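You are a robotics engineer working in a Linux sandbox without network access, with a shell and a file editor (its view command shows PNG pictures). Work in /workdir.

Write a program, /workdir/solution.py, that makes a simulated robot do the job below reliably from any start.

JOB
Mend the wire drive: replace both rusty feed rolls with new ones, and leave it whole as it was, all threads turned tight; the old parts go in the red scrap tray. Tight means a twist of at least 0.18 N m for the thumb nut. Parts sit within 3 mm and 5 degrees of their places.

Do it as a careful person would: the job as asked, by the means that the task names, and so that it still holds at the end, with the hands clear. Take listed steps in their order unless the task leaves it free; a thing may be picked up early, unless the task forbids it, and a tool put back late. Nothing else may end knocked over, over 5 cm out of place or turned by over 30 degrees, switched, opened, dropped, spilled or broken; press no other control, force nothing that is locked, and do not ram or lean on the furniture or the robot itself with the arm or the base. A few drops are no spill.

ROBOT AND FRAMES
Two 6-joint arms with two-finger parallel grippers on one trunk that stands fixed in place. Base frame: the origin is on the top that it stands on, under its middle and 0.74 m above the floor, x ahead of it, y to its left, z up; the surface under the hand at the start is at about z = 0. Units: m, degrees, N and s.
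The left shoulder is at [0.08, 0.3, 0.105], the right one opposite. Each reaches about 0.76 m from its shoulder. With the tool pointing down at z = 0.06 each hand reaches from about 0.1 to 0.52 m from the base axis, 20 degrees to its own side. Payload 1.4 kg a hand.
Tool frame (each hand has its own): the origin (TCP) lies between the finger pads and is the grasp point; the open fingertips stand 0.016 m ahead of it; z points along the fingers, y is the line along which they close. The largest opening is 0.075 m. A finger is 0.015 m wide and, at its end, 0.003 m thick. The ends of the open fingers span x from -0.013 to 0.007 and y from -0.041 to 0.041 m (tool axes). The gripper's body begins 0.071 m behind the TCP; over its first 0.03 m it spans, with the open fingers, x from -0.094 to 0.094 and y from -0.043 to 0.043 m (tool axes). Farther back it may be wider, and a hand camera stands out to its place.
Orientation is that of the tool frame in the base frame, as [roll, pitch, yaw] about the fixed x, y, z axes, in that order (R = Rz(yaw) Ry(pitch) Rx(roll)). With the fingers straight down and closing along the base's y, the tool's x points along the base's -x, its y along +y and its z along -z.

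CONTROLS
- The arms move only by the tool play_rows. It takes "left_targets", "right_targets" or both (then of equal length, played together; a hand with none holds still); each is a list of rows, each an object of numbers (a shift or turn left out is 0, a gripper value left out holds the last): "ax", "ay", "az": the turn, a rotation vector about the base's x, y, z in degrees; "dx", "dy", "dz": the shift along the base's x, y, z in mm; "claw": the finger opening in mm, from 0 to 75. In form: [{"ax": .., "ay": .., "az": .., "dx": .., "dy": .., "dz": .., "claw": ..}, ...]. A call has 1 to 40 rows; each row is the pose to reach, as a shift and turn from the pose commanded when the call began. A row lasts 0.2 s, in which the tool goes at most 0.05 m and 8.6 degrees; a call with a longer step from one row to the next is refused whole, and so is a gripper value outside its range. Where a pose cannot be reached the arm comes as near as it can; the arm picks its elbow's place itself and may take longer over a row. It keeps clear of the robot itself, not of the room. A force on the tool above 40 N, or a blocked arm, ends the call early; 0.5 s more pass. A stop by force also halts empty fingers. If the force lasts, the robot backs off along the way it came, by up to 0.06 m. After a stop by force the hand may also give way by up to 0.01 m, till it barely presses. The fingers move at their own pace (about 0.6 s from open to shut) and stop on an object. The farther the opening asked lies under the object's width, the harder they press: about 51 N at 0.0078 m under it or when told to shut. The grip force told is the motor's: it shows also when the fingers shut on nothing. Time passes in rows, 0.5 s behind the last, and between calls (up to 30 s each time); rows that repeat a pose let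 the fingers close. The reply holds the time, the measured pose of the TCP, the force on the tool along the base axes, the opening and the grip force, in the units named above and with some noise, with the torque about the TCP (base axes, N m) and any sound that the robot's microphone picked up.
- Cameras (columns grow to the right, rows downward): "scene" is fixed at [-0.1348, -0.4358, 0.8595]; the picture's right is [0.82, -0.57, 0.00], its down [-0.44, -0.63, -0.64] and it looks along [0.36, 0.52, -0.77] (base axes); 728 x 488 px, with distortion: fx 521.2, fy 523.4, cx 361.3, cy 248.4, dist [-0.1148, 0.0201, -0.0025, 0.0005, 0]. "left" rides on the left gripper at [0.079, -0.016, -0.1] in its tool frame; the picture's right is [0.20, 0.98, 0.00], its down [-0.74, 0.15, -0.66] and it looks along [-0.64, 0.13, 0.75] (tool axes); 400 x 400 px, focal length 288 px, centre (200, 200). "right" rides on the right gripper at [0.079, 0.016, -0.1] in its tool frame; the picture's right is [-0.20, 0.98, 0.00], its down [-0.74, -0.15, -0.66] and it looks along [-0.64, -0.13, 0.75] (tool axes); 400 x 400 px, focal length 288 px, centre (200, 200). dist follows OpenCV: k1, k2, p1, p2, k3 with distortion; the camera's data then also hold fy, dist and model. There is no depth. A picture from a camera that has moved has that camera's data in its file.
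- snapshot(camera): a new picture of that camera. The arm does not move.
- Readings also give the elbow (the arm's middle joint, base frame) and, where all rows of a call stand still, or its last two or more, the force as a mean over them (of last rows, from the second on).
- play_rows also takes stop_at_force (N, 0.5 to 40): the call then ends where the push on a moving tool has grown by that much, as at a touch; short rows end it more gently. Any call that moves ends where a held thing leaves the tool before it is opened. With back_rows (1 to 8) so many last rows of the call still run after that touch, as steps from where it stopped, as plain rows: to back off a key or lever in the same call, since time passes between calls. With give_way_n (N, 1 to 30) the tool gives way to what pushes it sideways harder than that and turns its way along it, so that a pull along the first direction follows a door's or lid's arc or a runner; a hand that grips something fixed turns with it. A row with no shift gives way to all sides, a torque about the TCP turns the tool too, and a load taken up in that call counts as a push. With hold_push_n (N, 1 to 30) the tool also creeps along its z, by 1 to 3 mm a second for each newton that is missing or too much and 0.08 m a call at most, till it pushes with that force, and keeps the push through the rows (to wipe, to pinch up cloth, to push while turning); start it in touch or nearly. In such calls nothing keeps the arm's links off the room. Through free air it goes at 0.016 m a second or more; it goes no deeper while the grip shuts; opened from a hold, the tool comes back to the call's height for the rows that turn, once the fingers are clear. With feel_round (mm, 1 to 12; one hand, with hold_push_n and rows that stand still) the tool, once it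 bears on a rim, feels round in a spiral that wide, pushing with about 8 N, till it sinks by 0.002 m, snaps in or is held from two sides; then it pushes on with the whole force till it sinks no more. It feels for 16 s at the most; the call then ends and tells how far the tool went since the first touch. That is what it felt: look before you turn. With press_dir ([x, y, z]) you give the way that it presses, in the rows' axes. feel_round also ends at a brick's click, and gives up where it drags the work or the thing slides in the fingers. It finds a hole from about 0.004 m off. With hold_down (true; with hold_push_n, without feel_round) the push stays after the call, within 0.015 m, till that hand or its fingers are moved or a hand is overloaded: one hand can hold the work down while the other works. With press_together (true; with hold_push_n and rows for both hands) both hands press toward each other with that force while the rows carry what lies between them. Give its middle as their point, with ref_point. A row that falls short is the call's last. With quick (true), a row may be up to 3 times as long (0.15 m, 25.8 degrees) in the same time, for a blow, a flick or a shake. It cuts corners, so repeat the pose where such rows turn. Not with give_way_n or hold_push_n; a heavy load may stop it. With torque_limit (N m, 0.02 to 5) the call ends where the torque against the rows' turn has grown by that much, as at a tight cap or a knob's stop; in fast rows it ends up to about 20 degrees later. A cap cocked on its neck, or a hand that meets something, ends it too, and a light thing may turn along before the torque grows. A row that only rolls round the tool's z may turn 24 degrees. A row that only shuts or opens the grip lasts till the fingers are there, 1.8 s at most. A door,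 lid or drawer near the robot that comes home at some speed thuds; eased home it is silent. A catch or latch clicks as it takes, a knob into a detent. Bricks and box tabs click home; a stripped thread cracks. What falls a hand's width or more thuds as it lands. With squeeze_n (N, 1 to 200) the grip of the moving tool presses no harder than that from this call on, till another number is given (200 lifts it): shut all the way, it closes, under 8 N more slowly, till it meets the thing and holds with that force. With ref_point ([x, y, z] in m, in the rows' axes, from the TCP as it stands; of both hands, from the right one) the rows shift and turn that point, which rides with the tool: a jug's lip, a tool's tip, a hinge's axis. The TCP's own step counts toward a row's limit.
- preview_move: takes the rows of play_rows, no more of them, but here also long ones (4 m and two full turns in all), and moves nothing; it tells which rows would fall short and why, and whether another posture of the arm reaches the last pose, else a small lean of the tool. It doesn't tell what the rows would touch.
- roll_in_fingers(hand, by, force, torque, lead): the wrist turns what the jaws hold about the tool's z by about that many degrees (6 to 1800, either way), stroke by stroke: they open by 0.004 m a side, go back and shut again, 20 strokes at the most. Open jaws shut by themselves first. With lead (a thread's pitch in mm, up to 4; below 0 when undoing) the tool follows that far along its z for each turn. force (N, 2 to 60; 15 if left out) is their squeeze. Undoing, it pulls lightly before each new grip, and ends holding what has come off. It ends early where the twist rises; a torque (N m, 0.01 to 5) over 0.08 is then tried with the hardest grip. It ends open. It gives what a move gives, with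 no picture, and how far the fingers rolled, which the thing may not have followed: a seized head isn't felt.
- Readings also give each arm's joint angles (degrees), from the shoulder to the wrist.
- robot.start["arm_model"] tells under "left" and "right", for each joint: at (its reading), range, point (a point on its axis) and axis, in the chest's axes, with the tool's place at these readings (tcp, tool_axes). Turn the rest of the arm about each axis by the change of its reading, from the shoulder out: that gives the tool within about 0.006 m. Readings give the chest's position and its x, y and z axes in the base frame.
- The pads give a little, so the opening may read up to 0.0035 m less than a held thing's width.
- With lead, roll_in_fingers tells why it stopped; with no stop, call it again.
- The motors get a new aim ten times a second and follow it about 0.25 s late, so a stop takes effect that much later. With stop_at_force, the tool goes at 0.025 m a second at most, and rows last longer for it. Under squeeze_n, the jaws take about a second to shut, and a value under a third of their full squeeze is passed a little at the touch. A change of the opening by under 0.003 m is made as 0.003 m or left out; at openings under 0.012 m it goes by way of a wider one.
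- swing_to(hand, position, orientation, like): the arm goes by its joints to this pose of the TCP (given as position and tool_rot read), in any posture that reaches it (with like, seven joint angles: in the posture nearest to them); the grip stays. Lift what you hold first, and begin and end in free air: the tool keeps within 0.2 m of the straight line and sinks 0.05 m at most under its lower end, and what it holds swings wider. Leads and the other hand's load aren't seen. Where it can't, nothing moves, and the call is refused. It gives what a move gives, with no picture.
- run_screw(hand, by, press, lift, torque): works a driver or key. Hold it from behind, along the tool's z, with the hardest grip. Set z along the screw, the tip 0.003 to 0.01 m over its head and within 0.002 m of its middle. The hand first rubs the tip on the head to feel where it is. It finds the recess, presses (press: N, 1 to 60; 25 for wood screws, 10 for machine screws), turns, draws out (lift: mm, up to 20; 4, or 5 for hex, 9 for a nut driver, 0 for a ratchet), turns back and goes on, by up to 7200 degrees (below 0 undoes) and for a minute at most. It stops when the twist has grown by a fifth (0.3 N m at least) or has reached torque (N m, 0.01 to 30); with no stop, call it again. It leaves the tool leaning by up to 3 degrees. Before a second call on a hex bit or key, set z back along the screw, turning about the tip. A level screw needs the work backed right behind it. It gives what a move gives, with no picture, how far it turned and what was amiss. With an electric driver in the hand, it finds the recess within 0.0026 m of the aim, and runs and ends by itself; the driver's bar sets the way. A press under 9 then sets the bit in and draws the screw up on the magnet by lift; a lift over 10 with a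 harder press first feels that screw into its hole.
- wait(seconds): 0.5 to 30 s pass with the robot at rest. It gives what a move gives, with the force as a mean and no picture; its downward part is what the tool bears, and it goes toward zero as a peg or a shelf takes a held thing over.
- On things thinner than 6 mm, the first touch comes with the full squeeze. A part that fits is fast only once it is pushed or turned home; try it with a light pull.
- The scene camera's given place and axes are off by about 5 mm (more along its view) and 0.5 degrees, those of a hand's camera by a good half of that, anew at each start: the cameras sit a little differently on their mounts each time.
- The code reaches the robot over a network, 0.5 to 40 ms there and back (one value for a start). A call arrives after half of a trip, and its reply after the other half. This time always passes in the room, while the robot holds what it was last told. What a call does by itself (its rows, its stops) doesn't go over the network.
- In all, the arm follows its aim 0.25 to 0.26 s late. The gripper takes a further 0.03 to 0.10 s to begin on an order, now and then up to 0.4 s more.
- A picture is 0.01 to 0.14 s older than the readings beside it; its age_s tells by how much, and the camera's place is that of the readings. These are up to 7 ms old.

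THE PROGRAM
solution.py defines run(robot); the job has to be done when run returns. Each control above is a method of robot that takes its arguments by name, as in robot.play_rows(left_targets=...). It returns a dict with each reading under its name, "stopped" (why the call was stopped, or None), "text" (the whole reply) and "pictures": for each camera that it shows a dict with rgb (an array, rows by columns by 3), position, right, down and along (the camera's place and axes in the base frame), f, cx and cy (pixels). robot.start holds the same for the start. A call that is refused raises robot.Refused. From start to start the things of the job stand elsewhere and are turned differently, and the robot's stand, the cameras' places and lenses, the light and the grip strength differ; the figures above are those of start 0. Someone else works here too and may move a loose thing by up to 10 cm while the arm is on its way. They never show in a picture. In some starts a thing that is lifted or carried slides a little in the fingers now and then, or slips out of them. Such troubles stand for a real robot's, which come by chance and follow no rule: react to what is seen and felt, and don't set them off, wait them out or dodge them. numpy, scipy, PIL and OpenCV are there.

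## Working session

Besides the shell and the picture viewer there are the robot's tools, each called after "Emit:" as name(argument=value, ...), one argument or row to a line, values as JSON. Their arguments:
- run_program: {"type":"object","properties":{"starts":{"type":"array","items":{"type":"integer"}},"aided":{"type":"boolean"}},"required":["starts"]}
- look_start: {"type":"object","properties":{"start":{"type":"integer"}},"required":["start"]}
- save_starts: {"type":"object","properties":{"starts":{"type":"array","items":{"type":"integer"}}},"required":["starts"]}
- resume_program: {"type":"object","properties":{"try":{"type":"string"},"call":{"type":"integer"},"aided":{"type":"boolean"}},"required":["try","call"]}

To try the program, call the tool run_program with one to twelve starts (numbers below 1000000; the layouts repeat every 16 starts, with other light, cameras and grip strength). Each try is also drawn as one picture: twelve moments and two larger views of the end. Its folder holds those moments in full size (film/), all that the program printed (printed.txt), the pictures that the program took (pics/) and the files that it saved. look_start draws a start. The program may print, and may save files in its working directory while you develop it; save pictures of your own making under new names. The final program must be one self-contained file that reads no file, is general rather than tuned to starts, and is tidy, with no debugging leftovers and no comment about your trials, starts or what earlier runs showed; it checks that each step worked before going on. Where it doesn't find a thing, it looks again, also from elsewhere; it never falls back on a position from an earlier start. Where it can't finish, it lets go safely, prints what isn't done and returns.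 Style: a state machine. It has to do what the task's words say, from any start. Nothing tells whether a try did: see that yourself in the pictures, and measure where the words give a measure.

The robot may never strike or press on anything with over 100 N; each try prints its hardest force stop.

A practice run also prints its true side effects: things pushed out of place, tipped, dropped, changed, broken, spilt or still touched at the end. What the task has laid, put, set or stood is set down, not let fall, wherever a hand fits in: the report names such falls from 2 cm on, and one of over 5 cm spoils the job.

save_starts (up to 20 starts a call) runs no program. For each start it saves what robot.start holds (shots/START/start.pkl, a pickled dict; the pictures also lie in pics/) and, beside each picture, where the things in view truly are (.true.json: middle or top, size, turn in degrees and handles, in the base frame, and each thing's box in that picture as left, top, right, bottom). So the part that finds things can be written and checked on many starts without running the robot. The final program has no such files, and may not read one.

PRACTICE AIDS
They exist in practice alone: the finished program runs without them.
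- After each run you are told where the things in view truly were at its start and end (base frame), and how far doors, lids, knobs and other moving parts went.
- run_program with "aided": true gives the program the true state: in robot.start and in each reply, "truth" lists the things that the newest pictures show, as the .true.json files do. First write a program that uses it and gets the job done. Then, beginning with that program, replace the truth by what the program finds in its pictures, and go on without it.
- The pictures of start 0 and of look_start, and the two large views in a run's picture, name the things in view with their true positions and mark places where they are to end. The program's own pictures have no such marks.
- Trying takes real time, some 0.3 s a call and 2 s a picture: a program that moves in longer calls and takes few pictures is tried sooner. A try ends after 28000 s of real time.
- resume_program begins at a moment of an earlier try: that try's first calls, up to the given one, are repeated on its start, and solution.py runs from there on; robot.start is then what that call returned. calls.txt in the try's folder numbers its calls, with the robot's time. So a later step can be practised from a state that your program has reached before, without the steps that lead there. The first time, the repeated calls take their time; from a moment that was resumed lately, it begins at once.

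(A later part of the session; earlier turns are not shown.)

View /workdir/runs/054_start221/film.png

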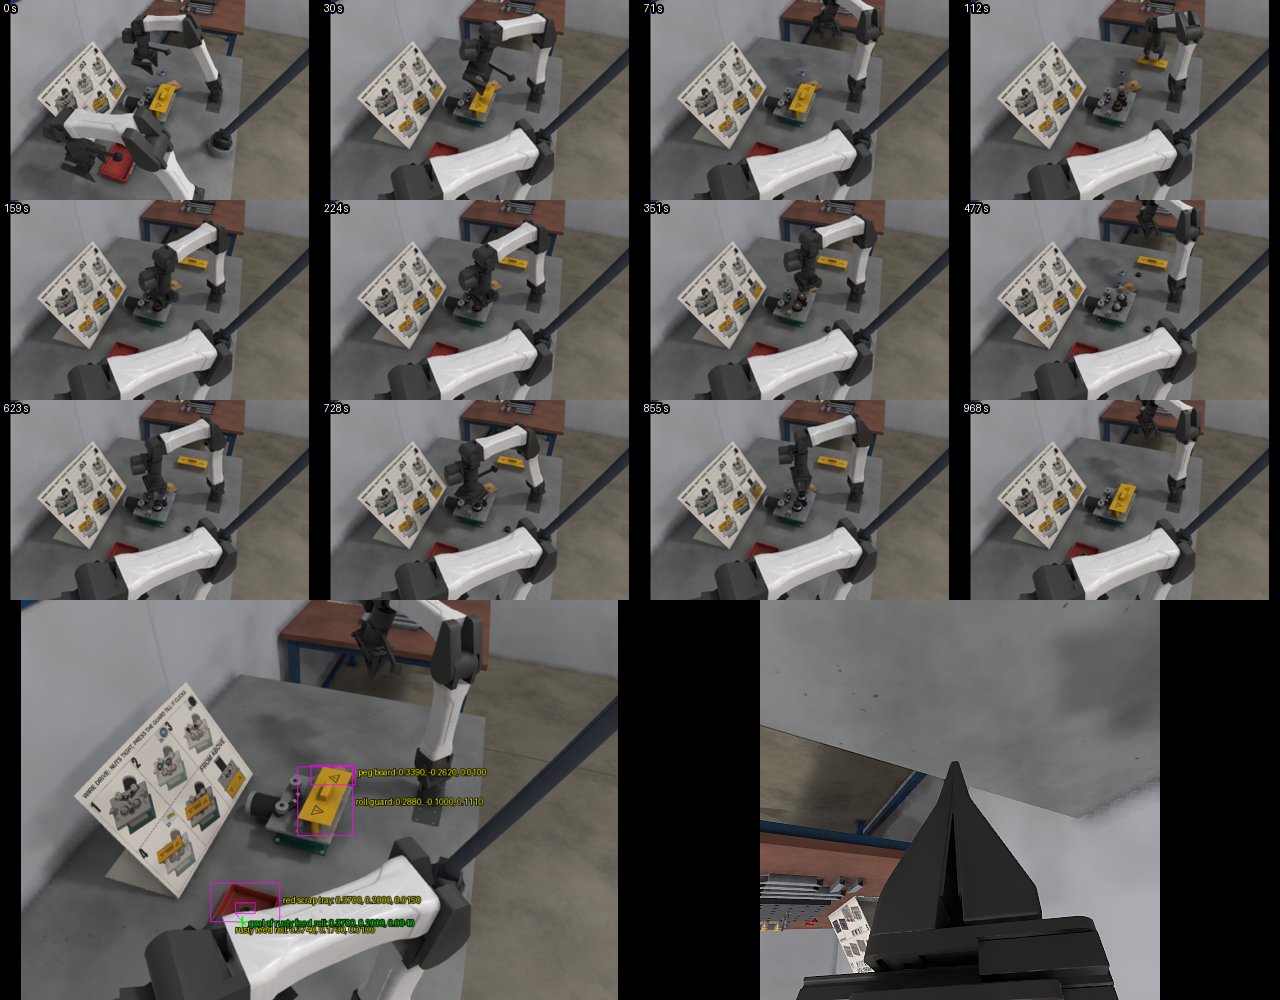

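View /workdir/runs/054_start226/film.png

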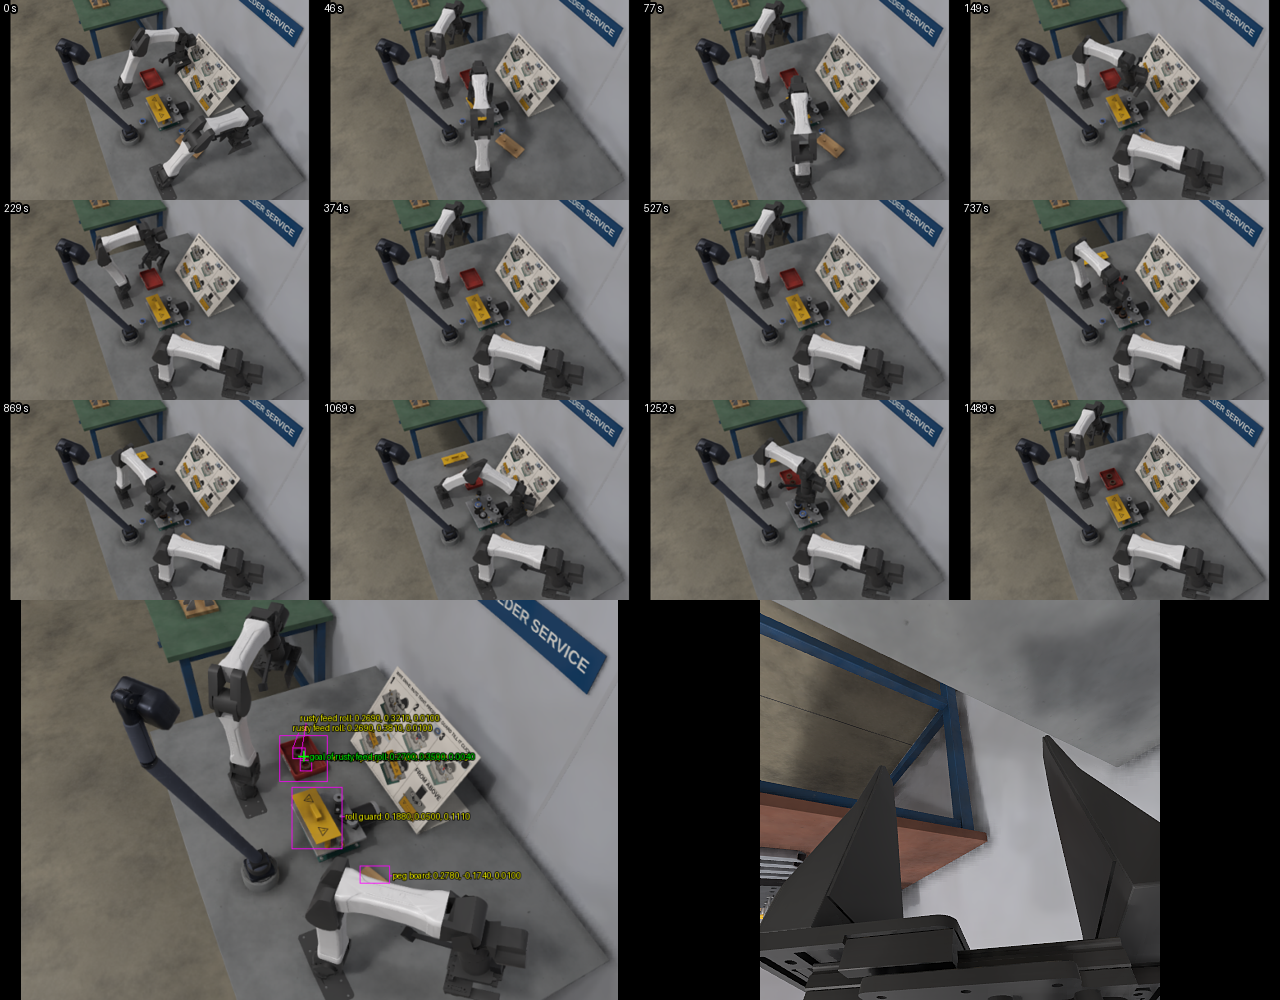

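```bash
cd /workdir; cp solution.py dev/solution_clean_054.py; ls runs/054_start221 runs/054_start221/film; ls runs/054_start221/pics | wc -l; head -30 runs/054_start221/calls.txt; cat dev/mk.sh dev/pic.py
```

```text
runs/054_start221:
calls.txt
film
film.png
pics
printed.txt
solution.py

runs/054_start221/film:
00_0s.png
01_30s.png
02_71s.png
03_112s.png
04_159s.png
05_224s.png
06_351s.png
07_477s.png
08_623s.png
09_728s.png
10_855s.png
11_968s.png
172
1 4.5 s play_rows
2 6.0 s play_rows
3 10.4 s play_rows
4 11.9 s play_rows
5 12.0 s snapshot
6 17.3 s play_rows
7 17.3 s snapshot
8 22.0 s play_rows
9 22.0 s snapshot
10 25.3 s play_rows
11 25.3 s snapshot
12 30.4 s play_rows
13 30.4 s snapshot
14 36.2 s play_rows
15 41.7 s play_rows
16 41.7 s snapshot
17 46.4 s play_rows
18 46.4 s snapshot
19 52.7 s play_rows
20 52.7 s snapshot
21 61.7 s play_rows
22 61.7 s snapshot
23 66.4 s play_rows
24 66.4 s snapshot
25 71.1 s play_rows
26 71.1 s snapshot
27 75.0 s play_rows
28 75.0 s snapshot
29 81.3 s play_rows
30 81.3 s snapshot
#!/bin/bash
cd /workdir; cat src/[0-9]*.py dev/dbg.py ${1:+dev/$1.py} > solution.py; python3 -c "import ast;ast.parse(open('/workdir/solution.py').read())"
"""pic.py RUN cols size n[:tag] ...  -> dev/m.png ; pictures by call number, with the model's outline if a tag is given"""
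exec(open('/workdir/dev/lib.py').read())
import json
def files(run):
    d=glob.glob(f'/workdir/runs/{run}*')[0] if not os.path.isdir(f'/workdir/runs/{run}') else f'/workdir/runs/{run}'
    ns=[int(l.split()[0]) for l in open(d+'/calls.txt') if 'snapshot' in l]
    fs=[f for f in sorted(glob.glob(d+'/pics/*.png'),key=lambda f:int(os.path.basename(f).split('_')[0])) if not os.path.basename(f).startswith('000')]
    return d,dict(zip(ns[-len(fs):],fs))
def load(f):
    j=json.load(open(f[:-4]+'.json')); j['rgb']=cv2.imread(f)[...,::-1]
    for k in ('f','cx','cy'):
        if k not in j: print(j.keys())
    return Picture(j)
KIND={k.name:k for k in (GUARD,OLD_ROLL,NEW_ROLL,NUT,TRAY,BOARD)}
if __name__=='__main__':
    d,fs=files(sys.argv[1]); cols,size=int(sys.argv[2]),int(sys.argv[3]); kept=pickle.load(open(d+'/kept.pkl','rb')); ims=[]
    for a in sys.argv[4:]:
        n,_,tag=a.partition(':'); n=min(fs,key=lambda k:abs(k-int(n))); tag,_,zoom=tag.partition(':'); pic=load(fs[n]); s=2 if not zoom else 4
        im=(255*(bgr(pic,s)/255.)**0.7).astype(np.uint8)
        for k in [k for k in kept if k['n']==n and tag and k['tag'].replace(' ','_').startswith(tag)]:
            mask_gripper(pic,k['mount'],k['width'])
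            solids=DRIVE if k['tag']=='drive' else KIND[k['held'] if k['tag']=='grip' else k['tag']].solids
            im=overlay(pic,solids,k['T'],s=s)
        if zoom: im=im[400:1200,400:1200].copy()
        f=size/max(im.shape[:2]); im=cv2.resize(im,None,fx=f,fy=f,interpolation=cv2.INTER_AREA); t=np.zeros((size,size,3),np.uint8); t[:im.shape[0],:im.shape[1]]=im[:size,:size]
        cv2.putText(t,a,(4,16),0,0.55,(0,255,0),2); ims.append(t)
    while len(ims)%cols: ims.append(np.zeros_like(ims[0]))
    cv2.imwrite('/workdir/dev/m.png',np.vstack([np.hstack(ims[i:i+cols]) for i in range(0,len(ims),cols)]))
```

```bash
cd /workdir; cat dev/lib.py; grep snapshot runs/054_start226/calls.txt | head -70 | tr '\n' ';'; ls runs/054_start226/pics | grep png | head -70 | tr '\n' ' '; cat src/20_vision.py | sed -n 1,280p
```

```text
import pickle,sys,glob,time,os
for f in sorted(glob.glob('/workdir/src/[0-4]*.py')): exec(compile(open(f).read(),f,'exec'))
np.set_printoptions(precision=2,suppress=True,linewidth=200)
exec(open('/workdir/dev/mont.py').read().split("if __name__")[0])
def reading(r,side): return pose(r[side+'_position'],Rotation.from_euler('xyz',r[side+'_tool_rot'],degrees=True).as_matrix())
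def shots(run):
    L=pickle.load(open(f'/workdir/runs/{run}/log.pkl','rb')); out=[]
    for tag,r,k in L:
        if 'left_position' in r: last=r
        if tag=='snap' and k['side']!='scene': out.append((k['side'],r,last))
    return out
def mmdeg(v): return np.array(v)*np.r_[[1e3]*3,[57.296]*3]
def bgr(pic,s=2): return cv2.resize(pic.rgb[...,::-1].astype(np.uint8),None,fx=s,fy=s,interpolation=cv2.INTER_CUBIC)
def overlay(pic,solids,T,hiding=(),s=2,e=None):
    im=bgr(pic,s); im=(255*(im/255.)**0.7).astype(np.uint8)
    if e is None: e=find_edges(pic,placed(solids,T),hiding,4)
    if e is None: return im
    sure=e.match(pic,e.points,1.0)[1]
    for u,q,a in zip(e.pixels,sure,e.alike):
        cv2.circle(im,tuple(np.round(((u+0.5)*s-0.5)*4).astype(int)),4,((0,255,0) if q>0.5 else (0,0,255)) if not a else ((255,255,0) if q>0.5 else (255,0,255)),-1,cv2.LINE_AA,2)
    return im
5 12.0 s snapshot;7 17.9 s snapshot;9 22.0 s snapshot;11 25.3 s snapshot;13 31.6 s snapshot;16 46.2 s snapshot;18 52.0 s snapshot;20 58.6 s snapshot;22 65.8 s snapshot;24 68.6 s snapshot;27 77.3 s snapshot;30 93.0 s snapshot;33 109.5 s snapshot;36 123.4 s snapshot;38 133.0 s snapshot;42 150.7 s snapshot;45 163.6 s snapshot;48 175.7 s snapshot;52 192.1 s snapshot;54 197.7 s snapshot;57 207.3 s snapshot;60 218.4 s snapshot;63 230.8 s snapshot;65 233.8 s snapshot;68 248.8 s snapshot;70 257.3 s snapshot;73 270.3 s snapshot;75 276.4 s snapshot;78 285.4 s snapshot;80 288.3 s snapshot;82 290.9 s snapshot;85 303.6 s snapshot;87 308.4 s snapshot;90 316.5 s snapshot;93 326.0 s snapshot;96 340.1 s snapshot;98 346.7 s snapshot;100 352.1 s snapshot;102 354.6 s snapshot;105 365.8 s snapshot;108 380.6 s snapshot;111 389.8 s snapshot;114 397.1 s snapshot;117 408.6 s snapshot;120 419.3 s snapshot;122 423.6 s snapshot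;124 429.4 s snapshot;127 436.5 s snapshot;129 439.1 s snapshot;131 443.8 s snapshot;133 449.2 s snapshot;135 455.2 s snapshot;138 463.4 s snapshot;140 466.1 s snapshot;142 471.7 s snapshot;144 476.6 s snapshot;146 480.4 s snapshot;148 487.0 s snapshot;151 497.7 s snapshot;153 505.7 s snapshot;156 513.8 s snapshot;159 522.2 s snapshot;162 531.0 s snapshot;164 533.7 s snapshot;166 535.8 s snapshot;169 544.0 s snapshot;172 551.6 s snapshot;174 555.5 s snapshot;177 562.6 s snapshot;179 565.5 s snapshot;000_left.png 000_right.png 000_scene.png 007_scene.png 010_left.png 012_left.png 015_left.png 018_left.png 023_right.png 026_right.png 029_right.png 032_scene.png 034_left.png 039_right.png 044_left.png 049_left.png 053_right.png 056_right.png 062_left.png 066_left.png 070_left.png 075_right.png 078_right.png 081_left.png 085_left.png 089_left.png 091_left.png 095_left.png 098_left.png 101_right.png 104_right.png 107_left.png 109_left.png 111_left.png 115_right.png 117_right.png 121_left.png 124_right.png 128_left.png 130_left.png 133_left.png 135_left.png 138_right.png 142_left.png 145_right.png 149_left.png 152_right.png 156_left.png 158_left.png 160_left.png 163_right.png 165_right.png 168_right.png 170_right.png 172_right.png 175_left.png 177_left.png 180_left.png 182_left.png 184_left.png 186_left.png 190_right.png 192_right.png 195_left.png 198_right.png 202_left.png 204_left.png 206_left.png 209_right.png 212_left.png # ---------------------------------------------------------------------------
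# Pictures, and fitting solids to them
# ---------------------------------------------------------------------------

class Picture:
    """A camera picture.  Its colours are reckoned against the grey of the bench."""

    def __init__(self, data):
        self.rgb = np.asarray(data["rgb"], np.float32)
        self.size = self.rgb.shape[1::-1]
        self.focal = np.array([data["f"], data.get("fy", data["f"])], float)
        self.centre = np.array([data["cx"], data["cy"]], float) - 0.5
        self.dist = np.asarray(data.get("dist", np.zeros(5)), float)
        self.given = pose(data["position"], np.c_[data["right"], data["down"], data["along"]])
        self.free = np.ones(self.rgb.shape[:2], bool)
        self.balance()

    def balance(self):
        logs = np.log(cv2.GaussianBlur(self.rgb, (0, 0), 0.8) + 8)
        tint = np.dstack([logs[..., 0] - logs[..., 1], logs[..., :2].mean(2) - logs[..., 2]])
        bright = logs.mean(2)
        greyish = self.free & (np.abs(tint).max(2) < 0.3) & (bright > np.log(60))
        if greyish.sum() < 500:
            grey = np.full(3, np.log(125.0))
        else:
            grey = np.median(logs[greyish], axis=0)
        self.look = self.channels(logs - grey)
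        self.shade = self.channels(cv2.GaussianBlur(self.rgb, (0, 0), 0.6) / np.exp(grey))
        self.odds_cache = {}

    @staticmethod
    def channels(c):
        return np.stack([c.mean(-1), c[..., 0] - c[..., 1], c[..., :2].mean(-1) - c[..., 2]],
                        -1).astype(np.float32)

    def project(self, points):
        """Pixels of points that are given in the camera's frame."""
        xy = points[..., :2] / np.maximum(points[..., 2:], 1e-3)
        if self.dist.any():
            k1, k2, p1, p2, k3 = self.dist
            x, y = xy[..., 0], xy[..., 1]
            r2 = np.minimum(x * x + y * y, 2.0)
            k = 1 + r2 * (k1 + r2 * (k2 + r2 * k3))
            xy = np.stack([x * k + 2 * p1 * x * y + p2 * (r2 + 2 * x * x),
                           y * k + p1 * (r2 + 2 * y * y) + 2 * p2 * x * y], -1)
        return xy * self.focal + self.centre

    def rays(self, pixels):
        xy = (np.asarray(pixels, float).reshape(-1, 2) - self.centre) / self.focal
        if self.dist.any():
            xy = cv2.undistortPoints(xy[:, None], np.eye(3), self.dist)[:, 0]
        return np.c_[xy, np.ones(len(xy))]

    def read(self, image, pixels, outside=0.0):
        at = np.asarray(pixels, np.float32).reshape(-1, np.shape(pixels)[-2], 2)
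        values = cv2.remap(image, at, None, cv2.INTER_LINEAR, borderValue=(outside,) * 4)
        return values.reshape(np.shape(pixels)[:-1] + image.shape[2:])

    def shows(self, pixels):
        return self.read(self.free.astype(np.float32), pixels) > 0.99

    def share(self, material):
        """For each pixel, how surely it has that material's colour (0 to 1)."""
        bright, red, yellow = np.moveaxis(self.look, -1, 0)
        chroma = np.hypot(red, yellow)

        def over(value, limit, soft):
            return 0.5 + 0.5 * np.tanh((value - limit) / soft)

        if material in TINTS:
            least, hue, stray = TINTS[material]
            off_hue = np.abs(wrap(np.degrees(np.arctan2(yellow, red)) - hue))
            return over(chroma, least, least / 4) * over(-off_hue, -stray, stray / 3)
        if material == BLACK:
            return over(-bright, 0.55, 0.2) * over(-chroma, -0.22, 0.08)
        return over(bright, -0.55, 0.2) * over(-chroma, -0.25, 0.08)

    def odds(self, material, blur):
        """A blurred map of how much each pixel speaks for the material."""
        material = GREY if material == STEEL else material
        if (material, blur) not in self.odds_cache:
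            share = self.share(material)
            usual = np.clip(share[self.free].mean(), 0.1, 0.7)
            odds = np.where(self.free, share - usual, 0).astype(np.float32)
            self.odds_cache[material, blur] = cv2.GaussianBlur(odds, (0, 0), blur)
        return self.odds_cache[material, blur]


def twist_map(T):
    """Carries a small motion from a frame into the frame in which that frame has pose T."""
    A = np.zeros((6, 6))
    A[:3, :3] = A[3:, 3:] = T[:3, :3]
    A[:3, 3:] = np.cross(T[:3, 3], T[:3, :3].T).T
    return A


def spread(shift_mm, turn_degrees, at=None):
    """The covariance of a pose, from its deviations along and about the axes of the frame at."""
    sigma = np.r_[np.ones(3) * shift_mm * MM, np.ones(3) * np.radians(turn_degrees)]
    A = np.eye(6) if at is None else twist_map(at)
    return A @ np.diag(sigma ** 2) @ A.T


def colour_probes(picture, solids, T, hiding):
    """For each material: points of the model that should show it (weight > 0) or not (< 0)."""
    own = placed(solids, T)
    corners = np.vstack([s.outline(np.zeros(3), 0.01)[0] for s in own])
    pixels = picture.project(corners[corners[:, 2] > 0.02])
    if not len(pixels):
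        return []
    margin = 0.15 * np.ptp(np.clip(pixels, 0, picture.size), axis=0).max() + 2
    low = np.maximum(pixels.min(0) - margin, -60)
    high = np.minimum(pixels.max(0) + margin, np.array(picture.size) + 60)
    if (high - low < 4).any():
        return []
    step = np.sqrt(np.prod(high - low) / 5000)
    grid = np.stack(np.meshgrid(*(np.arange(a, b, step) for a, b in zip(low, high))), -1)
    rays = picture.rays(grid)
    depth, index, _ = cast(own + list(hiding), np.zeros(3), rays)
    inside = (index >= 0) & (index < len(own))
    if not inside.any():
        return []
    distance, nearest = ndimage.distance_transform_edt(~inside.reshape(grid.shape[:2]), return_indices=True)
    depth = depth.reshape(grid.shape[:2])[tuple(nearest)].ravel()
    around = np.flatnonzero((index < 0) & (distance.ravel() * step < margin))
    random = np.random.default_rng(0)
    probes = []
    for material in {s.material for s in solids if s.weight > 0}:
        on = np.flatnonzero(np.isin(index, [i for i, s in enumerate(solids) if s.material == material]))
        if len(on) < 4:
            continue
        groups = [(on, 1.0)] + ([(around, -0.7)] if material != STEEL and len(around) else [])
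        for group, sign in groups:
            group = random.permutation(group)[:150]
            probes.append((material, apply(inv(T), rays[group] * depth[group, None]), sign * np.sqrt(len(on))))
    return probes


def search_pose(picture, solids, T, cov, hiding, seed):
    """A coarse pose in the camera's frame: the one near T whose surfaces meet the right colours."""
    random = np.random.default_rng(seed)
    root = np.linalg.cholesky(cov)
    mean, scatter = np.zeros(6), 1.2 * np.eye(6)
    for blurs in ((6, 5, 4), (3, 2, 1.5, 1.5)):
        probes = colour_probes(picture, solids, T @ small(root @ mean), hiding)
        for blur in blurs if probes else ():
            draws = mean + random.standard_normal((700, 6)) @ scatter.T
            motions = draws @ root.T
            axes, origins = T[:3, :3] @ turn(motions[:, 3:]), apply(T, motions[:, :3])
            score = np.zeros(len(draws))
            for material, points, weight in probes:
                pixels = picture.project(points @ axes.transpose(0, 2, 1) + origins[:, None])
                score += weight * picture.read(picture.odds(material, blur), pixels).mean(1)
            score = score / sum(abs(p[2]) for p in probes) - 0.001 * (draws ** 2).sum(1)
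            best = draws[np.argsort(-score)[:35]]
            mean = best.mean(0)
            scatter = np.linalg.cholesky(1.5 * np.cov(best.T) + 0.1 * scatter @ scatter.T)
    return T @ small(root @ mean)


class Edges:
    """Model points on visible edges, each with the places across it where the picture has one."""

    def __init__(self, picture, points, normals, change, weight, reach):
        self.points, self.normals, self.weight = points, normals, weight
        self.alike = ~change.any(1)
        self.pixels = picture.project(points)
        self.offsets = np.arange(-reach - 1.0, reach + 1.01, 0.5)
        line = self.pixels[:, None] + self.offsets[:, None] * normals[:, None]
        sideways = normals[:, None, ::-1] * [1, -1]
        profile = sum(picture.read(picture.shade, line + k * sideways) for k in (-1, 0, 1)) / 3
        slope = profile[:, 4:] - profile[:, :-4]
        known = np.abs(change).sum(1) > 0
        strength = np.where(known[:, None], np.einsum("nsc,nc->ns", slope, unit(change)),
                            np.abs(slope[..., 0]))
        shown = picture.shows(line)
        strength = np.where(shown[:, 4:] & shown[:, :-4], strength, np.nan)
        before, at, after = strength[:, :-2], strength[:, 1:-1], strength[:, 2:]
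        peak = (at > before) & (at >= after) & (at > 0.04)
        between = np.where(peak, 0.5 * (before - after) / np.where(peak, before - 2 * at + after, 1), 0)
        self.found = self.offsets[3:-3] + 0.5 * between
        usual = np.where(known, np.clip(0.25 * np.linalg.norm(change, axis=1), 0.08, 0.2), 0.1)
        self.vote = np.where(peak, at ** 2 / (at ** 2 + usual[:, None] ** 2), 0)
        self.vote *= np.where(peak, at / np.where(peak, at, 1e-6).max(1, keepdims=True), 0) ** 0.5

    def match(self, picture, points, sigma):
        """How far the found edges lie from the points (pixels), and how surely they are theirs."""
        moved = ((picture.project(points) - self.pixels) * self.normals).sum(1)
        miss = self.found - moved[:, None]
        vote = self.vote * np.exp(-0.5 * (miss / sigma) ** 2)
        total = vote.sum(1)
        return (vote * miss).sum(1) / np.maximum(total, 1e-9), total / (total + 0.15)

    def slopes(self, picture, points):
        """How each point moves across its edge with a small motion in the camera's frame."""
        n = self.normals * picture.focal / points[:, 2:]
        along = np.c_[n, -(n * points[:, :2]).sum(1) / points[:, 2]]
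        return np.c_[along, np.cross(points, along)]


def shade_of(look):
    bright, red, yellow = np.moveaxis(look, -1, 0)
    green = bright - (red - yellow + red / 2) / 3
    logs = np.stack([green + red, green, green + red / 2 - yellow], -1)
    return Picture.channels(np.exp(logs)) * [0.7, 1, 1]


def find_edges(picture, solids, hiding, reach):
    """The visible edges of solids that are given in the camera's frame."""
    scene = list(solids) + list(hiding)
    parts = []
    for i, solid in enumerate(solids):
        if solid.weight > 0:
            step = 4.0 * max(solid.frame[2, 3], 0.08) / picture.focal[0]
            points, tangents, edge = solid.outline(np.zeros(3), step)
            parts.append((points, tangents, np.full(len(points), i), edge))
    points, tangents, owner, edge = (np.concatenate(p) for p in zip(*parts))
    pixels = picture.project(points)
    along = picture.project(points + 1e-4 * tangents) - pixels
    lengthwise = np.linalg.norm(along, axis=1) * points[:, 2] / (1e-4 * picture.focal[0])
    normals = unit(along)[:, ::-1] * [1, -1]
    keep = np.flatnonzero((points[:, 2] > 0.03) & picture.shows(pixels) & (lengthwise > 0.2))
    points, owner, pixels, normals = points[keep], owner[keep], pixels[keep], normals[keep]
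    if len(points) < 8:
        return None
    materials = np.array([s.material for s in scene] + [GREY])
    weights = np.array([s.weight for s in scene] + [1.0])
    sides = [cast(scene, np.zeros(3), picture.rays(pixels + k * normals)) for k in (-1.3, 1.3)]
    (_, first, first_face), (_, second, second_face) = sides
    in_view = cast(scene, np.zeros(3), points / points[:, 2:])[0] > points[:, 2] - 0.6 * MM
    visible = (in_view & ((first == owner) | (second == owner))
               & ((first != second) | (first_face != second_face)))
    change = shade_of(LOOKS[materials[second]]) - shade_of(LOOKS[materials[first]])
    change[np.linalg.norm(change, axis=1) < 0.15] = 0
    change[np.isin(materials[first], list(TINTS)) & np.isin(materials[second], list(TINTS))] *= [0, 0.5, 0.5]
    alike = ~change.any(1)
    weight = weights[owner] * np.where(alike, 0.4, 1.0)
    use = visible & ~(alike & (materials[owner] == BLACK))
    if use.sum() < 8:
        return None
    edges = Edges(picture, points[use], normals[use], change[use], weight[use], reach)
    edges.owner = owner[use]
    return edges


class Fit:
    """A pose in the camera's frame, with what the picture tells of it (info) and how well it agrees."""

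    def __init__(self, T, info=None, agreement=0.0, count=0):
        self.T, self.agreement, self.count = T, agreement, count
        self.info = np.zeros((6, 6)) if info is None else info


def settle(picture, edges, T, guess, cov, sigmas):
    """Moves T till the model's edges lie on the picture's; cov is that of the guess, in its frame."""
    prior = np.linalg.inv(cov)
    own = apply(inv(T), edges.points)
    for sigma in sigmas:
        points = apply(T, own)
        miss, sure = edges.match(picture, points, sigma)
        J = edges.slopes(picture, points) @ twist_map(T)
        weighted = J * (sure * edges.weight)[:, None] / (1.0 + 0.5 * sigma) ** 2
        info = weighted.T @ J
        step = np.linalg.solve(info + prior, weighted.T @ miss - prior @ unsmall(inv(guess) @ T))
        T = T @ small(step)
    sure = edges.match(picture, apply(T, own), 1.0)[1]
    told = edges.weight * ~edges.alike
    return Fit(T, info, float(sure @ told / max(told.sum(), 1e-9)), float(sure @ told))


def fit_pose(picture, solids, guess, cov, hiding=(), searches=1):
    """Fits the solids to the picture.  guess is their pose in the camera's frame."""
    fits = []
    for attempt in range(searches + 1):
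        fit = Fit(search_pose(picture, solids, guess, cov, hiding, attempt) if attempt else guess)
        for reach, sigmas in ((10, (5, 4, 3, 2.5)), (6, (2.5, 2, 1.5, 1.2)), (4, (1.2, 1, 0.8, 0.8))):
            edges = find_edges(picture, placed(solids, fit.T), hiding, reach)
            if edges is None:
                fit = Fit(fit.T)
                break
```

```bash
cd /workdir; cat dev/g.sh dev/ctx.sh; sed -n 1,200p dev/dbg.py; dev/mk.sh
```

```text
#!/bin/bash
# g.sh RUN [pattern] [n]
grep "STATE\|TROUBLE\|grip for\|recognise\|park\|drag\|INJECT [rgtn]${2:+\|$2}" /workdir/runs/$1/notes.txt | sed 's/np.float64//g; s/array//g; s/  */ /g; s/\([0-9]\.[0-9][0-9]\)[0-9]*/\1/g; s/ | .* at / at /; s/ cpu=.*//' | grep -v "inf None" | cut -c1-130 | head -${3:-30}
#!/bin/bash
# ctx.sh RUN from to [m] : notes (and moves) between two call numbers
d=/workdir/runs/$1; (awk -v a=$2 -v b=$3 '{k=substr($1,2)+0} k>=a && k<=b' $d/notes.txt | grep -v "${5:-zzzz}"; [ "$4" = m ] && awk -v a=$2 -v b=$3 '{k=substr($1,2)+0} k>=a && k<=b' $d/moves.txt | sed 's/ rows to / /; s/ M \[.*//') | sort -s -t'#' -k2,2n | sed 's/  */ /g; s/\[ /[/g' | cut -c1-170
import pickle, os, time, glob, traceback
np.set_printoptions(precision=1,suppress=True,linewidth=200)
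ROWS={}; KEPT=[]; SPY=[None]
def mmdeg(v): return np.array(v)*np.r_[[1e3]*3,[57.296]*3]
def note(*a):
    s='#%d '%SPY[0].n+' '.join(str(x) for x in a)
    with open('notes.txt','a') as f: f.write(s+'\n')
def keep(arm,picture,tag,solids,fit):
    KEPT.append(dict(n=SPY[0].n,side=arm.side,tag=tag,T=fit.T,info=fit.info,joints=arm.joints,ag=fit.agreement,count=fit.count,camera=arm.camera,mount=arm.mount,width=arm.width,held=arm.held and arm.held.kind.name,args=[[plain(s) for s in FITS[0][0]],FITS[0][1],FITS[0][2],[plain(s) for s in FITS[0][3]],FITS[0][4]]))
FITS=[]
def plain(s): return (s.is_box,s.frame,s.size,s.material,s.weight)
NAMES={'guard':'roll guard','rusty roll':'rusty feed roll','new roll':'new feed roll','thumb nut':'thumb nut','scrap tray':'red scrap tray','peg board':'peg board'}
def against_truth(cell,kind,T):
    c=apply(T,[0,0,kind.hull[:,2].max()/2]); s='at %s tilt %.0f'%(c*1e3,angle_between(T[:3,2],UP))
    ts=[t for t in SPY[0].truth if t['name']==NAMES[kind.name] and 'centre' in t]
    if ts:
        t=min(ts,key=lambda t:gap(t['centre'],c)); s+=' err %s t%d'%((c-t['centre'])*1e3,t['tilt'])
    return s
def nut_truth(arm):
    if SPY[0].truth:
        arm.picture(); note('nut truth',[(t['centre'][2],t['yaw']) for t in SPY[0].truth if t['name']=='thumb nut' and gap(t['centre'],arm.pose[:3,3])<0.03],'yaw %.0f'%arm.yaw_of(arm.pose))
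class Spy:
    def __init__(s,robot):
        s.r=robot; s.start=robot.start; s.Refused=robot.Refused; s.last=robot.start; s.n=0; s.truth=robot.start.get('truth',[]); SPY[0]=s
    def __getstate__(s): return {'n':s.n}
    def _c(s,name,**k):
        r=getattr(s.r,name)(**k); s.n+=1
        if name!='snapshot':
            s.last=r
            for side in ('left','right'):
                if side+'_targets' in k:
                    rows=k[side+'_targets']
                    with open('moves.txt','a') as f: f.write('#%d %s %d rows to %s | p %s j %s w %.1f F %s M %s\n'%(s.n,side[0],len(rows),np.array(list(rows[-1].values())),np.array(r[side+'_position'])*1e3,np.delete(r[side+'_joint angles'],2),r[side+'_width']*1e3,r[side+'_contact_force'],r[side+'_torque']))
                    ROWS[s.n]=rows
            ex=[l for l in r['text'].split('\n') if l and not l.startswith(('left_','right_','chest','t:','truth')) and 'joints allow' not in l]
            ex=[e for e in ex if not e.startswith('stops so far')]
            if ex: note('TXT',[e[:200] for e in ex])
        if 'truth' in r: s.truth=r['truth']
        return r
    def play_rows(s,**k): return s._c('play_rows',**k)
    def snapshot(s,**k): return s._c('snapshot',**k)
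    def wait(s,**k): return s._c('wait',**k)
KINDS={k.name:k for k in (GUARD,OLD_ROLL,NEW_ROLL,NUT,TRAY,BOARD)}
class Pk(pickle.Pickler):
    def persistent_id(s,o):
        if isinstance(o,Kind): return ('kind',o.name)
        if isinstance(o,Spy): return ('spy',)
        if isinstance(o,State): return ('state',o.name)
        if isinstance(o,type) and globals().get(o.__name__) is o: return ('class',o.__name__)
class Upk(pickle.Unpickler):
    def persistent_load(s,p): return {'kind':lambda:KINDS[p[1]],'spy':lambda:SPY[0],'state':lambda:State[p[1]],'class':lambda:globals()[p[1]]}[p[0]]()
def checkpoint(job):
    note('STATE',job.state.name,'t=%.0f'%SPY[0].last['t'],'cpu=%.0f'%time.process_time())
    for a in job.cell.arms: a.reply={k:v for k,v in a.reply.items() if k!='pictures'}
    with open('ck_%d.pkl'%SPY[0].n,'wb') as f: Pk(f).dump((SPY[0].last['t'],SPY[0].n,job))
def restore(robot):
    best=None
    for f in glob.glob('/workdir/runs/*/ck_*.pkl'):
        try: t,n,job=Upk(open(f,'rb')).load()
        except Exception as e: continue
        a=job.hands.working or job.cell.arms[0]
        d=np.abs(np.array(a.reply[a.side+'_position'])-robot.start[a.side+'_position']).max()+abs(t-robot.start['t'])*1e-4
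        if best is None or d<best[0]: best=(d,f,n,job)
    print('restored',best[:3]); robot.n=best[2]
    return best[3]
def run(robot):
    robot=Spy(robot)
    try:
        job=restore(robot) if robot.start['t']>0.5 else Job(robot)
        (globals().get('experiment') or Job.run)(job)
    except Exception: print(traceback.format_exc()[-1500:])
    finally: pickle.dump(KEPT,open('kept.pkl','wb')); pickle.dump(ROWS,open('rows.pkl','wb'))
```

Emit:
run_program(
  starts=[221,226,224],
  aided=true,
)

```text
start 221: the program ran to its end; ended at 974 s after 645 calls; force stops 0; side effects: none; picture: runs/055_start221/film.png
truly, at the start (base frame, m): new feed roll middle [0.357, -0.3, 0.018], turned -49.0 degrees; new feed roll middle [0.393, -0.416, 0.006], turned -117.0 degrees; roll guard middle [0.288, -0.1, 0.111], turned -90.0 degrees; scrap top [0.37, 0.2, 0.004], turned -90.0 degrees; peg board middle [0.322, -0.291, 0.01], turned -130.0 degrees; red scrap tray middle [0.37, 0.2, 0.015], turned -90.0 degrees; leaflet middle [0.629, -0.021, 0.133], turned -88.0 degrees
truly, at the end (base frame, m): roll guard middle [0.288, -0.1, 0.111], turned -90.0 degrees; rusty feed roll middle [0.369, 0.23, 0.01], turned -70.0 degrees; rusty feed roll middle [0.373, 0.172, 0.01], turned -70.0 degrees; scrap top [0.37, 0.2, 0.004], turned -90.0 degrees; peg board middle [0.323, -0.291, 0.01], turned -130.0 degrees; red scrap tray middle [0.37, 0.2, 0.015], turned -90.0 degrees
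ROLL_ON: the new roll can't be made out
done: rusty rolls in the tray, 2 of 2
done: new rolls on their shafts, 2 of 2
done: thumb nuts tight, 2 of 2
done: guard clicked home, 1 of 1

start 226: the program ran to its end; ended at 1155 s after 670 calls; force stops 0; side effects: none; picture: runs/055_start226/film.png
truly, at the start (base frame, m): new feed roll middle [0.278, -0.081, 0.013], turned -5.0 degrees; new feed roll middle [0.101, 0.072, 0.006], turned 56.0 degrees; roll guard middle [0.188, 0.05, 0.111], turned -90.0 degrees; scrap top [0.27, 0.35, 0.004], turned -90.0 degrees; red scrap tray middle [0.27, 0.35, 0.015], turned -90.0 degrees; peg board middle [0.278, -0.174, 0.01], turned -67.0 degrees; leaflet middle [0.554, 0.157, 0.133], turned -88.0 degrees
truly, at the end (base frame, m): roll guard middle [0.188, 0.05, 0.111], turned -90.0 degrees; rusty feed roll middle [0.269, 0.38, 0.01], turned 70.0 degrees; rusty feed roll middle [0.27, 0.32, 0.01], turned -10.0 degrees; scrap top [0.27, 0.35, 0.004], turned -90.0 degrees; red scrap tray middle [0.27, 0.35, 0.015], turned -90.0 degrees; peg board middle [0.278, -0.174, 0.01], turned -67.0 degrees
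done: rusty rolls in the tray, 2 of 2
done: new rolls on their shafts, 2 of 2
done: thumb nuts tight, 2 of 2
done: guard clicked home, 1 of 1

start 224: the program ran to its end; ended at 1053 s after 689 calls; force stops 0; side effects: none; picture: runs/055_start224/film.png
truly, at the start (base frame, m): new feed roll middle [0.147, -0.223, 0.006], turned -41.0 degrees; new feed roll middle [0.163, -0.049, 0.006], turned 6.0 degrees; roll guard middle [0.238, 0.0, 0.111], turned -90.0 degrees; scrap top [0.32, 0.3, 0.004], turned -90.0 degrees; red scrap tray middle [0.32, 0.3, 0.015], turned -90.0 degrees; peg board middle [0.25, -0.27, 0.01], turned -90.0 degrees; leaflet middle [0.625, 0.11, 0.133], turned -100.0 degrees
truly, at the end (base frame, m): roll guard middle [0.238, 0.0, 0.111], turned -90.0 degrees; rusty feed roll middle [0.319, 0.331, 0.01], turned -60.0 degrees; rusty feed roll middle [0.32, 0.269, 0.01], turned 20.0 degrees; scrap top [0.32, 0.3, 0.004], turned -90.0 degrees; red scrap tray middle [0.32, 0.3, 0.015], turned -90.0 degrees; peg board middle [0.25, -0.27, 0.01], turned -90.0 degrees
done: rusty rolls in the tray, 2 of 2
done: new rolls on their shafts, 2 of 2
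done: thumb nuts tight, 2 of 2
done: guard clicked home, 1 of 1
```

```bash
cd /workdir; cp dev/solution_clean_054.py solution.py; ls runs | tail -3
```

```text
055_start221
055_start224
055_start226
```

```bash
cd /workdir; grep "scrap tray\|STATE" runs/055_start226/notes.txt | head -40 | cut -c1-160; echo; grep -c . runs/054_start221/calls.txt; awk '$2>440 && $2<640' runs/054_start221/calls.txt | grep snapshot | tr '\n' ';'; ls runs/054_start221/pics | grep png | tr '\n' ' '
```

```text
#0 STATE PREPARE t=0 cpu=0
#0 STATE FIND_DRIVE t=0 cpu=0
#20 STATE FIND_PARTS t=60 cpu=9
#22 search scrap tray [261.  332.4  18. ] 1 343
#24 locate scrap tray 0.80 102 at [267.6 339.   15.2] tilt 1 err [ -2.4 -11.    0.2] t0
#24 search scrap tray [140.  40.  18.] 0 331
#27 search scrap tray [140.  80.  18.] 0 322
#30 search scrap tray [140. -40.  18.] 0 305
#33 search scrap tray [60. 80. 18.] 0 298
#36 search scrap tray [340.  80.  18.] 0 294
#40 search scrap tray [340.   0.  18.] 0 286
#42 search scrap tray [ 180. -120.   18.] 0 280
#46 search scrap tray [300. -80.  18.] 0 271
#48 search scrap tray [ 60. -80.  18.] 0 268
#51 search scrap tray [ 260. -120.   18.] 0 267
#53 search scrap tray [ 100. -120.   18.] 0 263
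#55 search scrap tray [380.  40.  18.] 0 259
#59 search scrap tray [180. 240.  18.] 0 254
#62 locate scrap tray 0.56 37 at [274.2 348.2   7.8] tilt 2 err [ 4.2 -1.8 -7.2] t0
#62 search scrap tray [380.  80.  18.] 0 247
#65 search scrap tray [220. 240.  18.] 0 243
#67 search scrap tray [380.   0.  18.] 0 237
#69 search scrap tray [340. -80.  18.] 0 230
#72 search scrap tray [ 60. 200.  18.] 0 229
#74 locate scrap tray 0.38 37 at [270.4 354.5  15.9] tilt 1 err [0.4 4.5 0.9] t0
#74 search scrap tray [244.8 361.   18. ] 1 227
#77 locate scrap tray 0.61 67 at [271.1 351.1  12.6] tilt 0 err [ 1.1  1.1 -2.4] t0
#77 search scrap tray [272.2 359.3  18. ] 1 218
#79 locate scrap tray 0.51 52 at [271.6 354.6  14.4] tilt 0 err [ 1.6  4.6 -0.6] t0
#79 search scrap tray [300. 240.  18.] 0 217
#81 locate scrap tray 0.66 65 at [273.1 346.4  16. ] tilt 3 err [ 3.1 -3.6  1. ] t0
#81 search scrap tray [340. 240.  18.] 0 216
#83 locate scrap tray 0.67 55 at [271.6 348.7   6.7] tilt 2 err [ 1.6 -1.3 -8.3] t0
#83 search scrap tray [290. 335.  18.] 1 214
#85 locate scrap tray 0.80 95 at [271.2 343.6  14.6] tilt 1 err [ 1.2 -6.4 -0.4] t0
#85 STATE GUARD_OFF t=283 cpu=39
#109 STATE NUT_OFF t=318 cpu=44
#195 STATE NUT_OFF t=457 cpu=50
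#269 locate scrap tray 0.69 74 at [276.9 351.3  10.5] tilt 3 err [ 6.9  1.3 -4.5] t0
#280 STATE SCRAP_ROLL t=600 cpu=58

643
281 441.4 s snapshot;284 457.6 s snapshot;301 476.8 s snapshot;303 481.7 s snapshot;305 485.5 s snapshot;307 489.9 s snapshot;309 496.2 s snapshot;311 504.3 s snapshot;314 506.9 s snapshot;322 515.5 s snapshot;324 523.3 s snapshot;327 525.6 s snapshot;342 537.2 s snapshot;344 544.4 s snapshot;350 548.9 s snapshot;355 554.9 s snapshot;357 560.5 s snapshot;364 565.6 s snapshot;371 570.6 s snapshot;386 582.2 s snapshot;388 588.4 s snapshot;392 591.3 s snapshot;398 597.6 s snapshot;400 606.9 s snapshot;407 612.7 s snapshot;422 637.0 s snapshot;425 639.7 s snapshot;000_left.png 000_right.png 000_scene.png 007_scene.png 010_right.png 012_right.png 015_right.png 018_right.png 023_left.png 025_left.png 028_left.png 031_scene.png 033_left.png 036_scene.png 038_right.png 041_right.png 048_right.png 055_right.png 058_right.png 069_right.png 072_right.png 078_right.png 158_right.png 160_right.png 170_right.png 172_right.png 177_right.png 248_right.png 250_right.png 262_right.png 265_left.png 269_left.png 278_left.png 280_left.png 290_left.png 293_left.png 298_left.png 306_left.png 308_left.png 320_left.png 323_right.png 341_scene.png 343_right.png 345_right.png 347_right.png 349_right.png 352_right.png 355_right.png 363_right.png 365_right.png 368_right.png 384_right.png 386_right.png 392_right.png 397_right.png 400_right.png 407_right.png 414_right.png 429_right.png 431_right.png 436_right.png 442_right.png 444_right.png 451_right.png 467_right.png 470_right.png 524_right.png 528_right.png 533_right.png 535_right.png 538_right.png 541_right.png 557_right.png 561_right.png 621_right.png 625_right.png 631_right.png 633_right.png 636_right.png 641_right.png 643_right.png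 666_right.png 670_right.png 672_right.png 676_right.png 695_left.png 
```

```bash
cd /workdir; python3 dev/pic.py 055_start226 4 320 24:scrap 62:scrap 74:scrap 77:scrap 79:scrap 81:scrap 83:scrap 85:scrap; cp dev/m.png dev/m0.png; python3 - <<'E'
import cv2,numpy as np
d='/workdir/runs/054_start221/pics/'
ns="343 345 347 349 352 355 363 365 368 392 397 400 407 414 429 431".split()
ims=[]
for n in ns:
    im=cv2.resize(cv2.imread(d+n+'_right.png'),(320,320)); im=(255*(im/255.)**0.7).astype(np.uint8); cv2.putText(im,n,(4,16),0,0.55,(0,255,0),2); ims.append(im)
cv2.imwrite('/workdir/dev/m1.png',np.vstack([np.hstack(ims[i:i+4]) for i in range(0,16,4)]))
E
```

```text
(no output)
```

View /workdir/dev/m0.png

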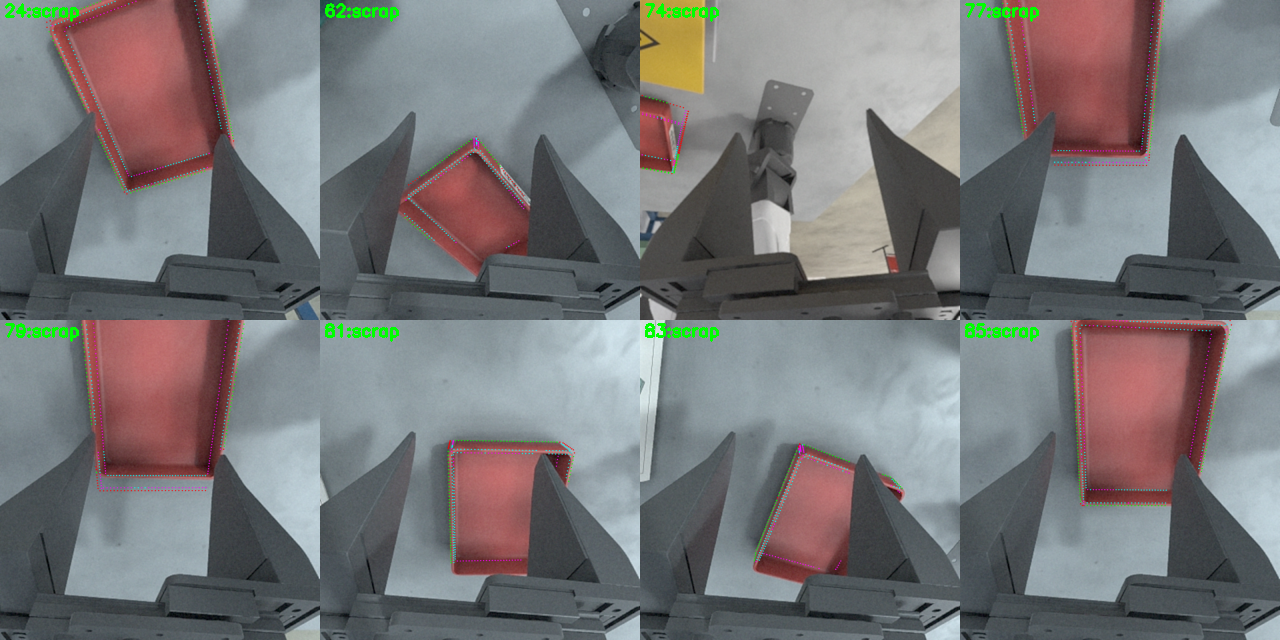

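View /workdir/dev/m1.png

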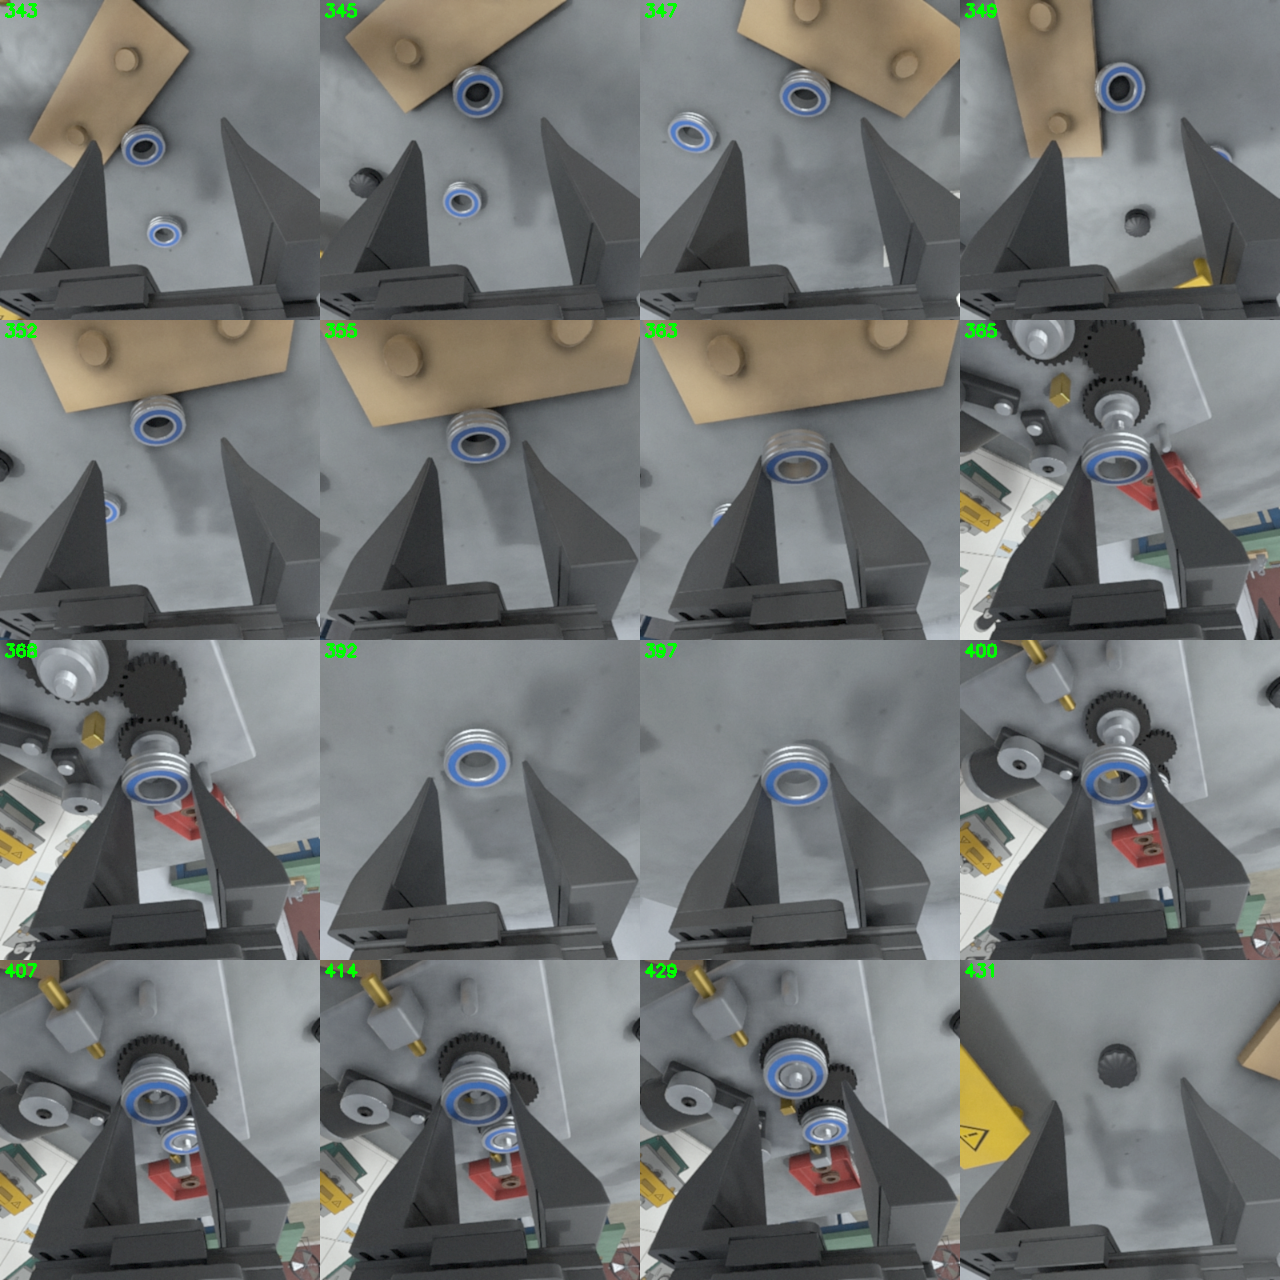

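```bash
cd /workdir; python3 - <<'E'
import cv2,numpy as np,glob
d='/workdir/runs/054_start221/pics/'
ns="036 038 041 058 069 072 170 172 177 250 262 323".split()
ims=[]
for n in ns:
    im=cv2.resize(cv2.imread(glob.glob(d+n+'_*.png')[0]),(300,300)); im=(255*(im/255.)**0.7).astype(np.uint8); cv2.putText(im,n,(4,16),0,0.55,(0,255,0),2); ims.append(im)
cv2.imwrite('/workdir/dev/m1.png',np.vstack([np.hstack(ims[i:i+4]) for i in range(0,12,4)]))
fs=sorted(glob.glob('/workdir/runs/054_start221/film/*.png')); ims=[]
for f in fs[:8]:
    im=cv2.imread(f); h,w=im.shape[:2]; im=cv2.resize(im[int(h*.28):int(h*.55),int(w*.42):int(w*.66)],(300,225),interpolation=cv2.INTER_CUBIC); cv2.putText(im,f.split('_')[-1][:-4],(4,16),0,0.55,(0,255,0),2); ims.append(im)
a=np.vstack([np.hstack(ims[i:i+4]) for i in range(0,8,4)])
cv2.imwrite('/workdir/dev/m1.png',np.vstack([cv2.imread('/workdir/dev/m1.png'),a]))
E
```

```text
(no output)
```

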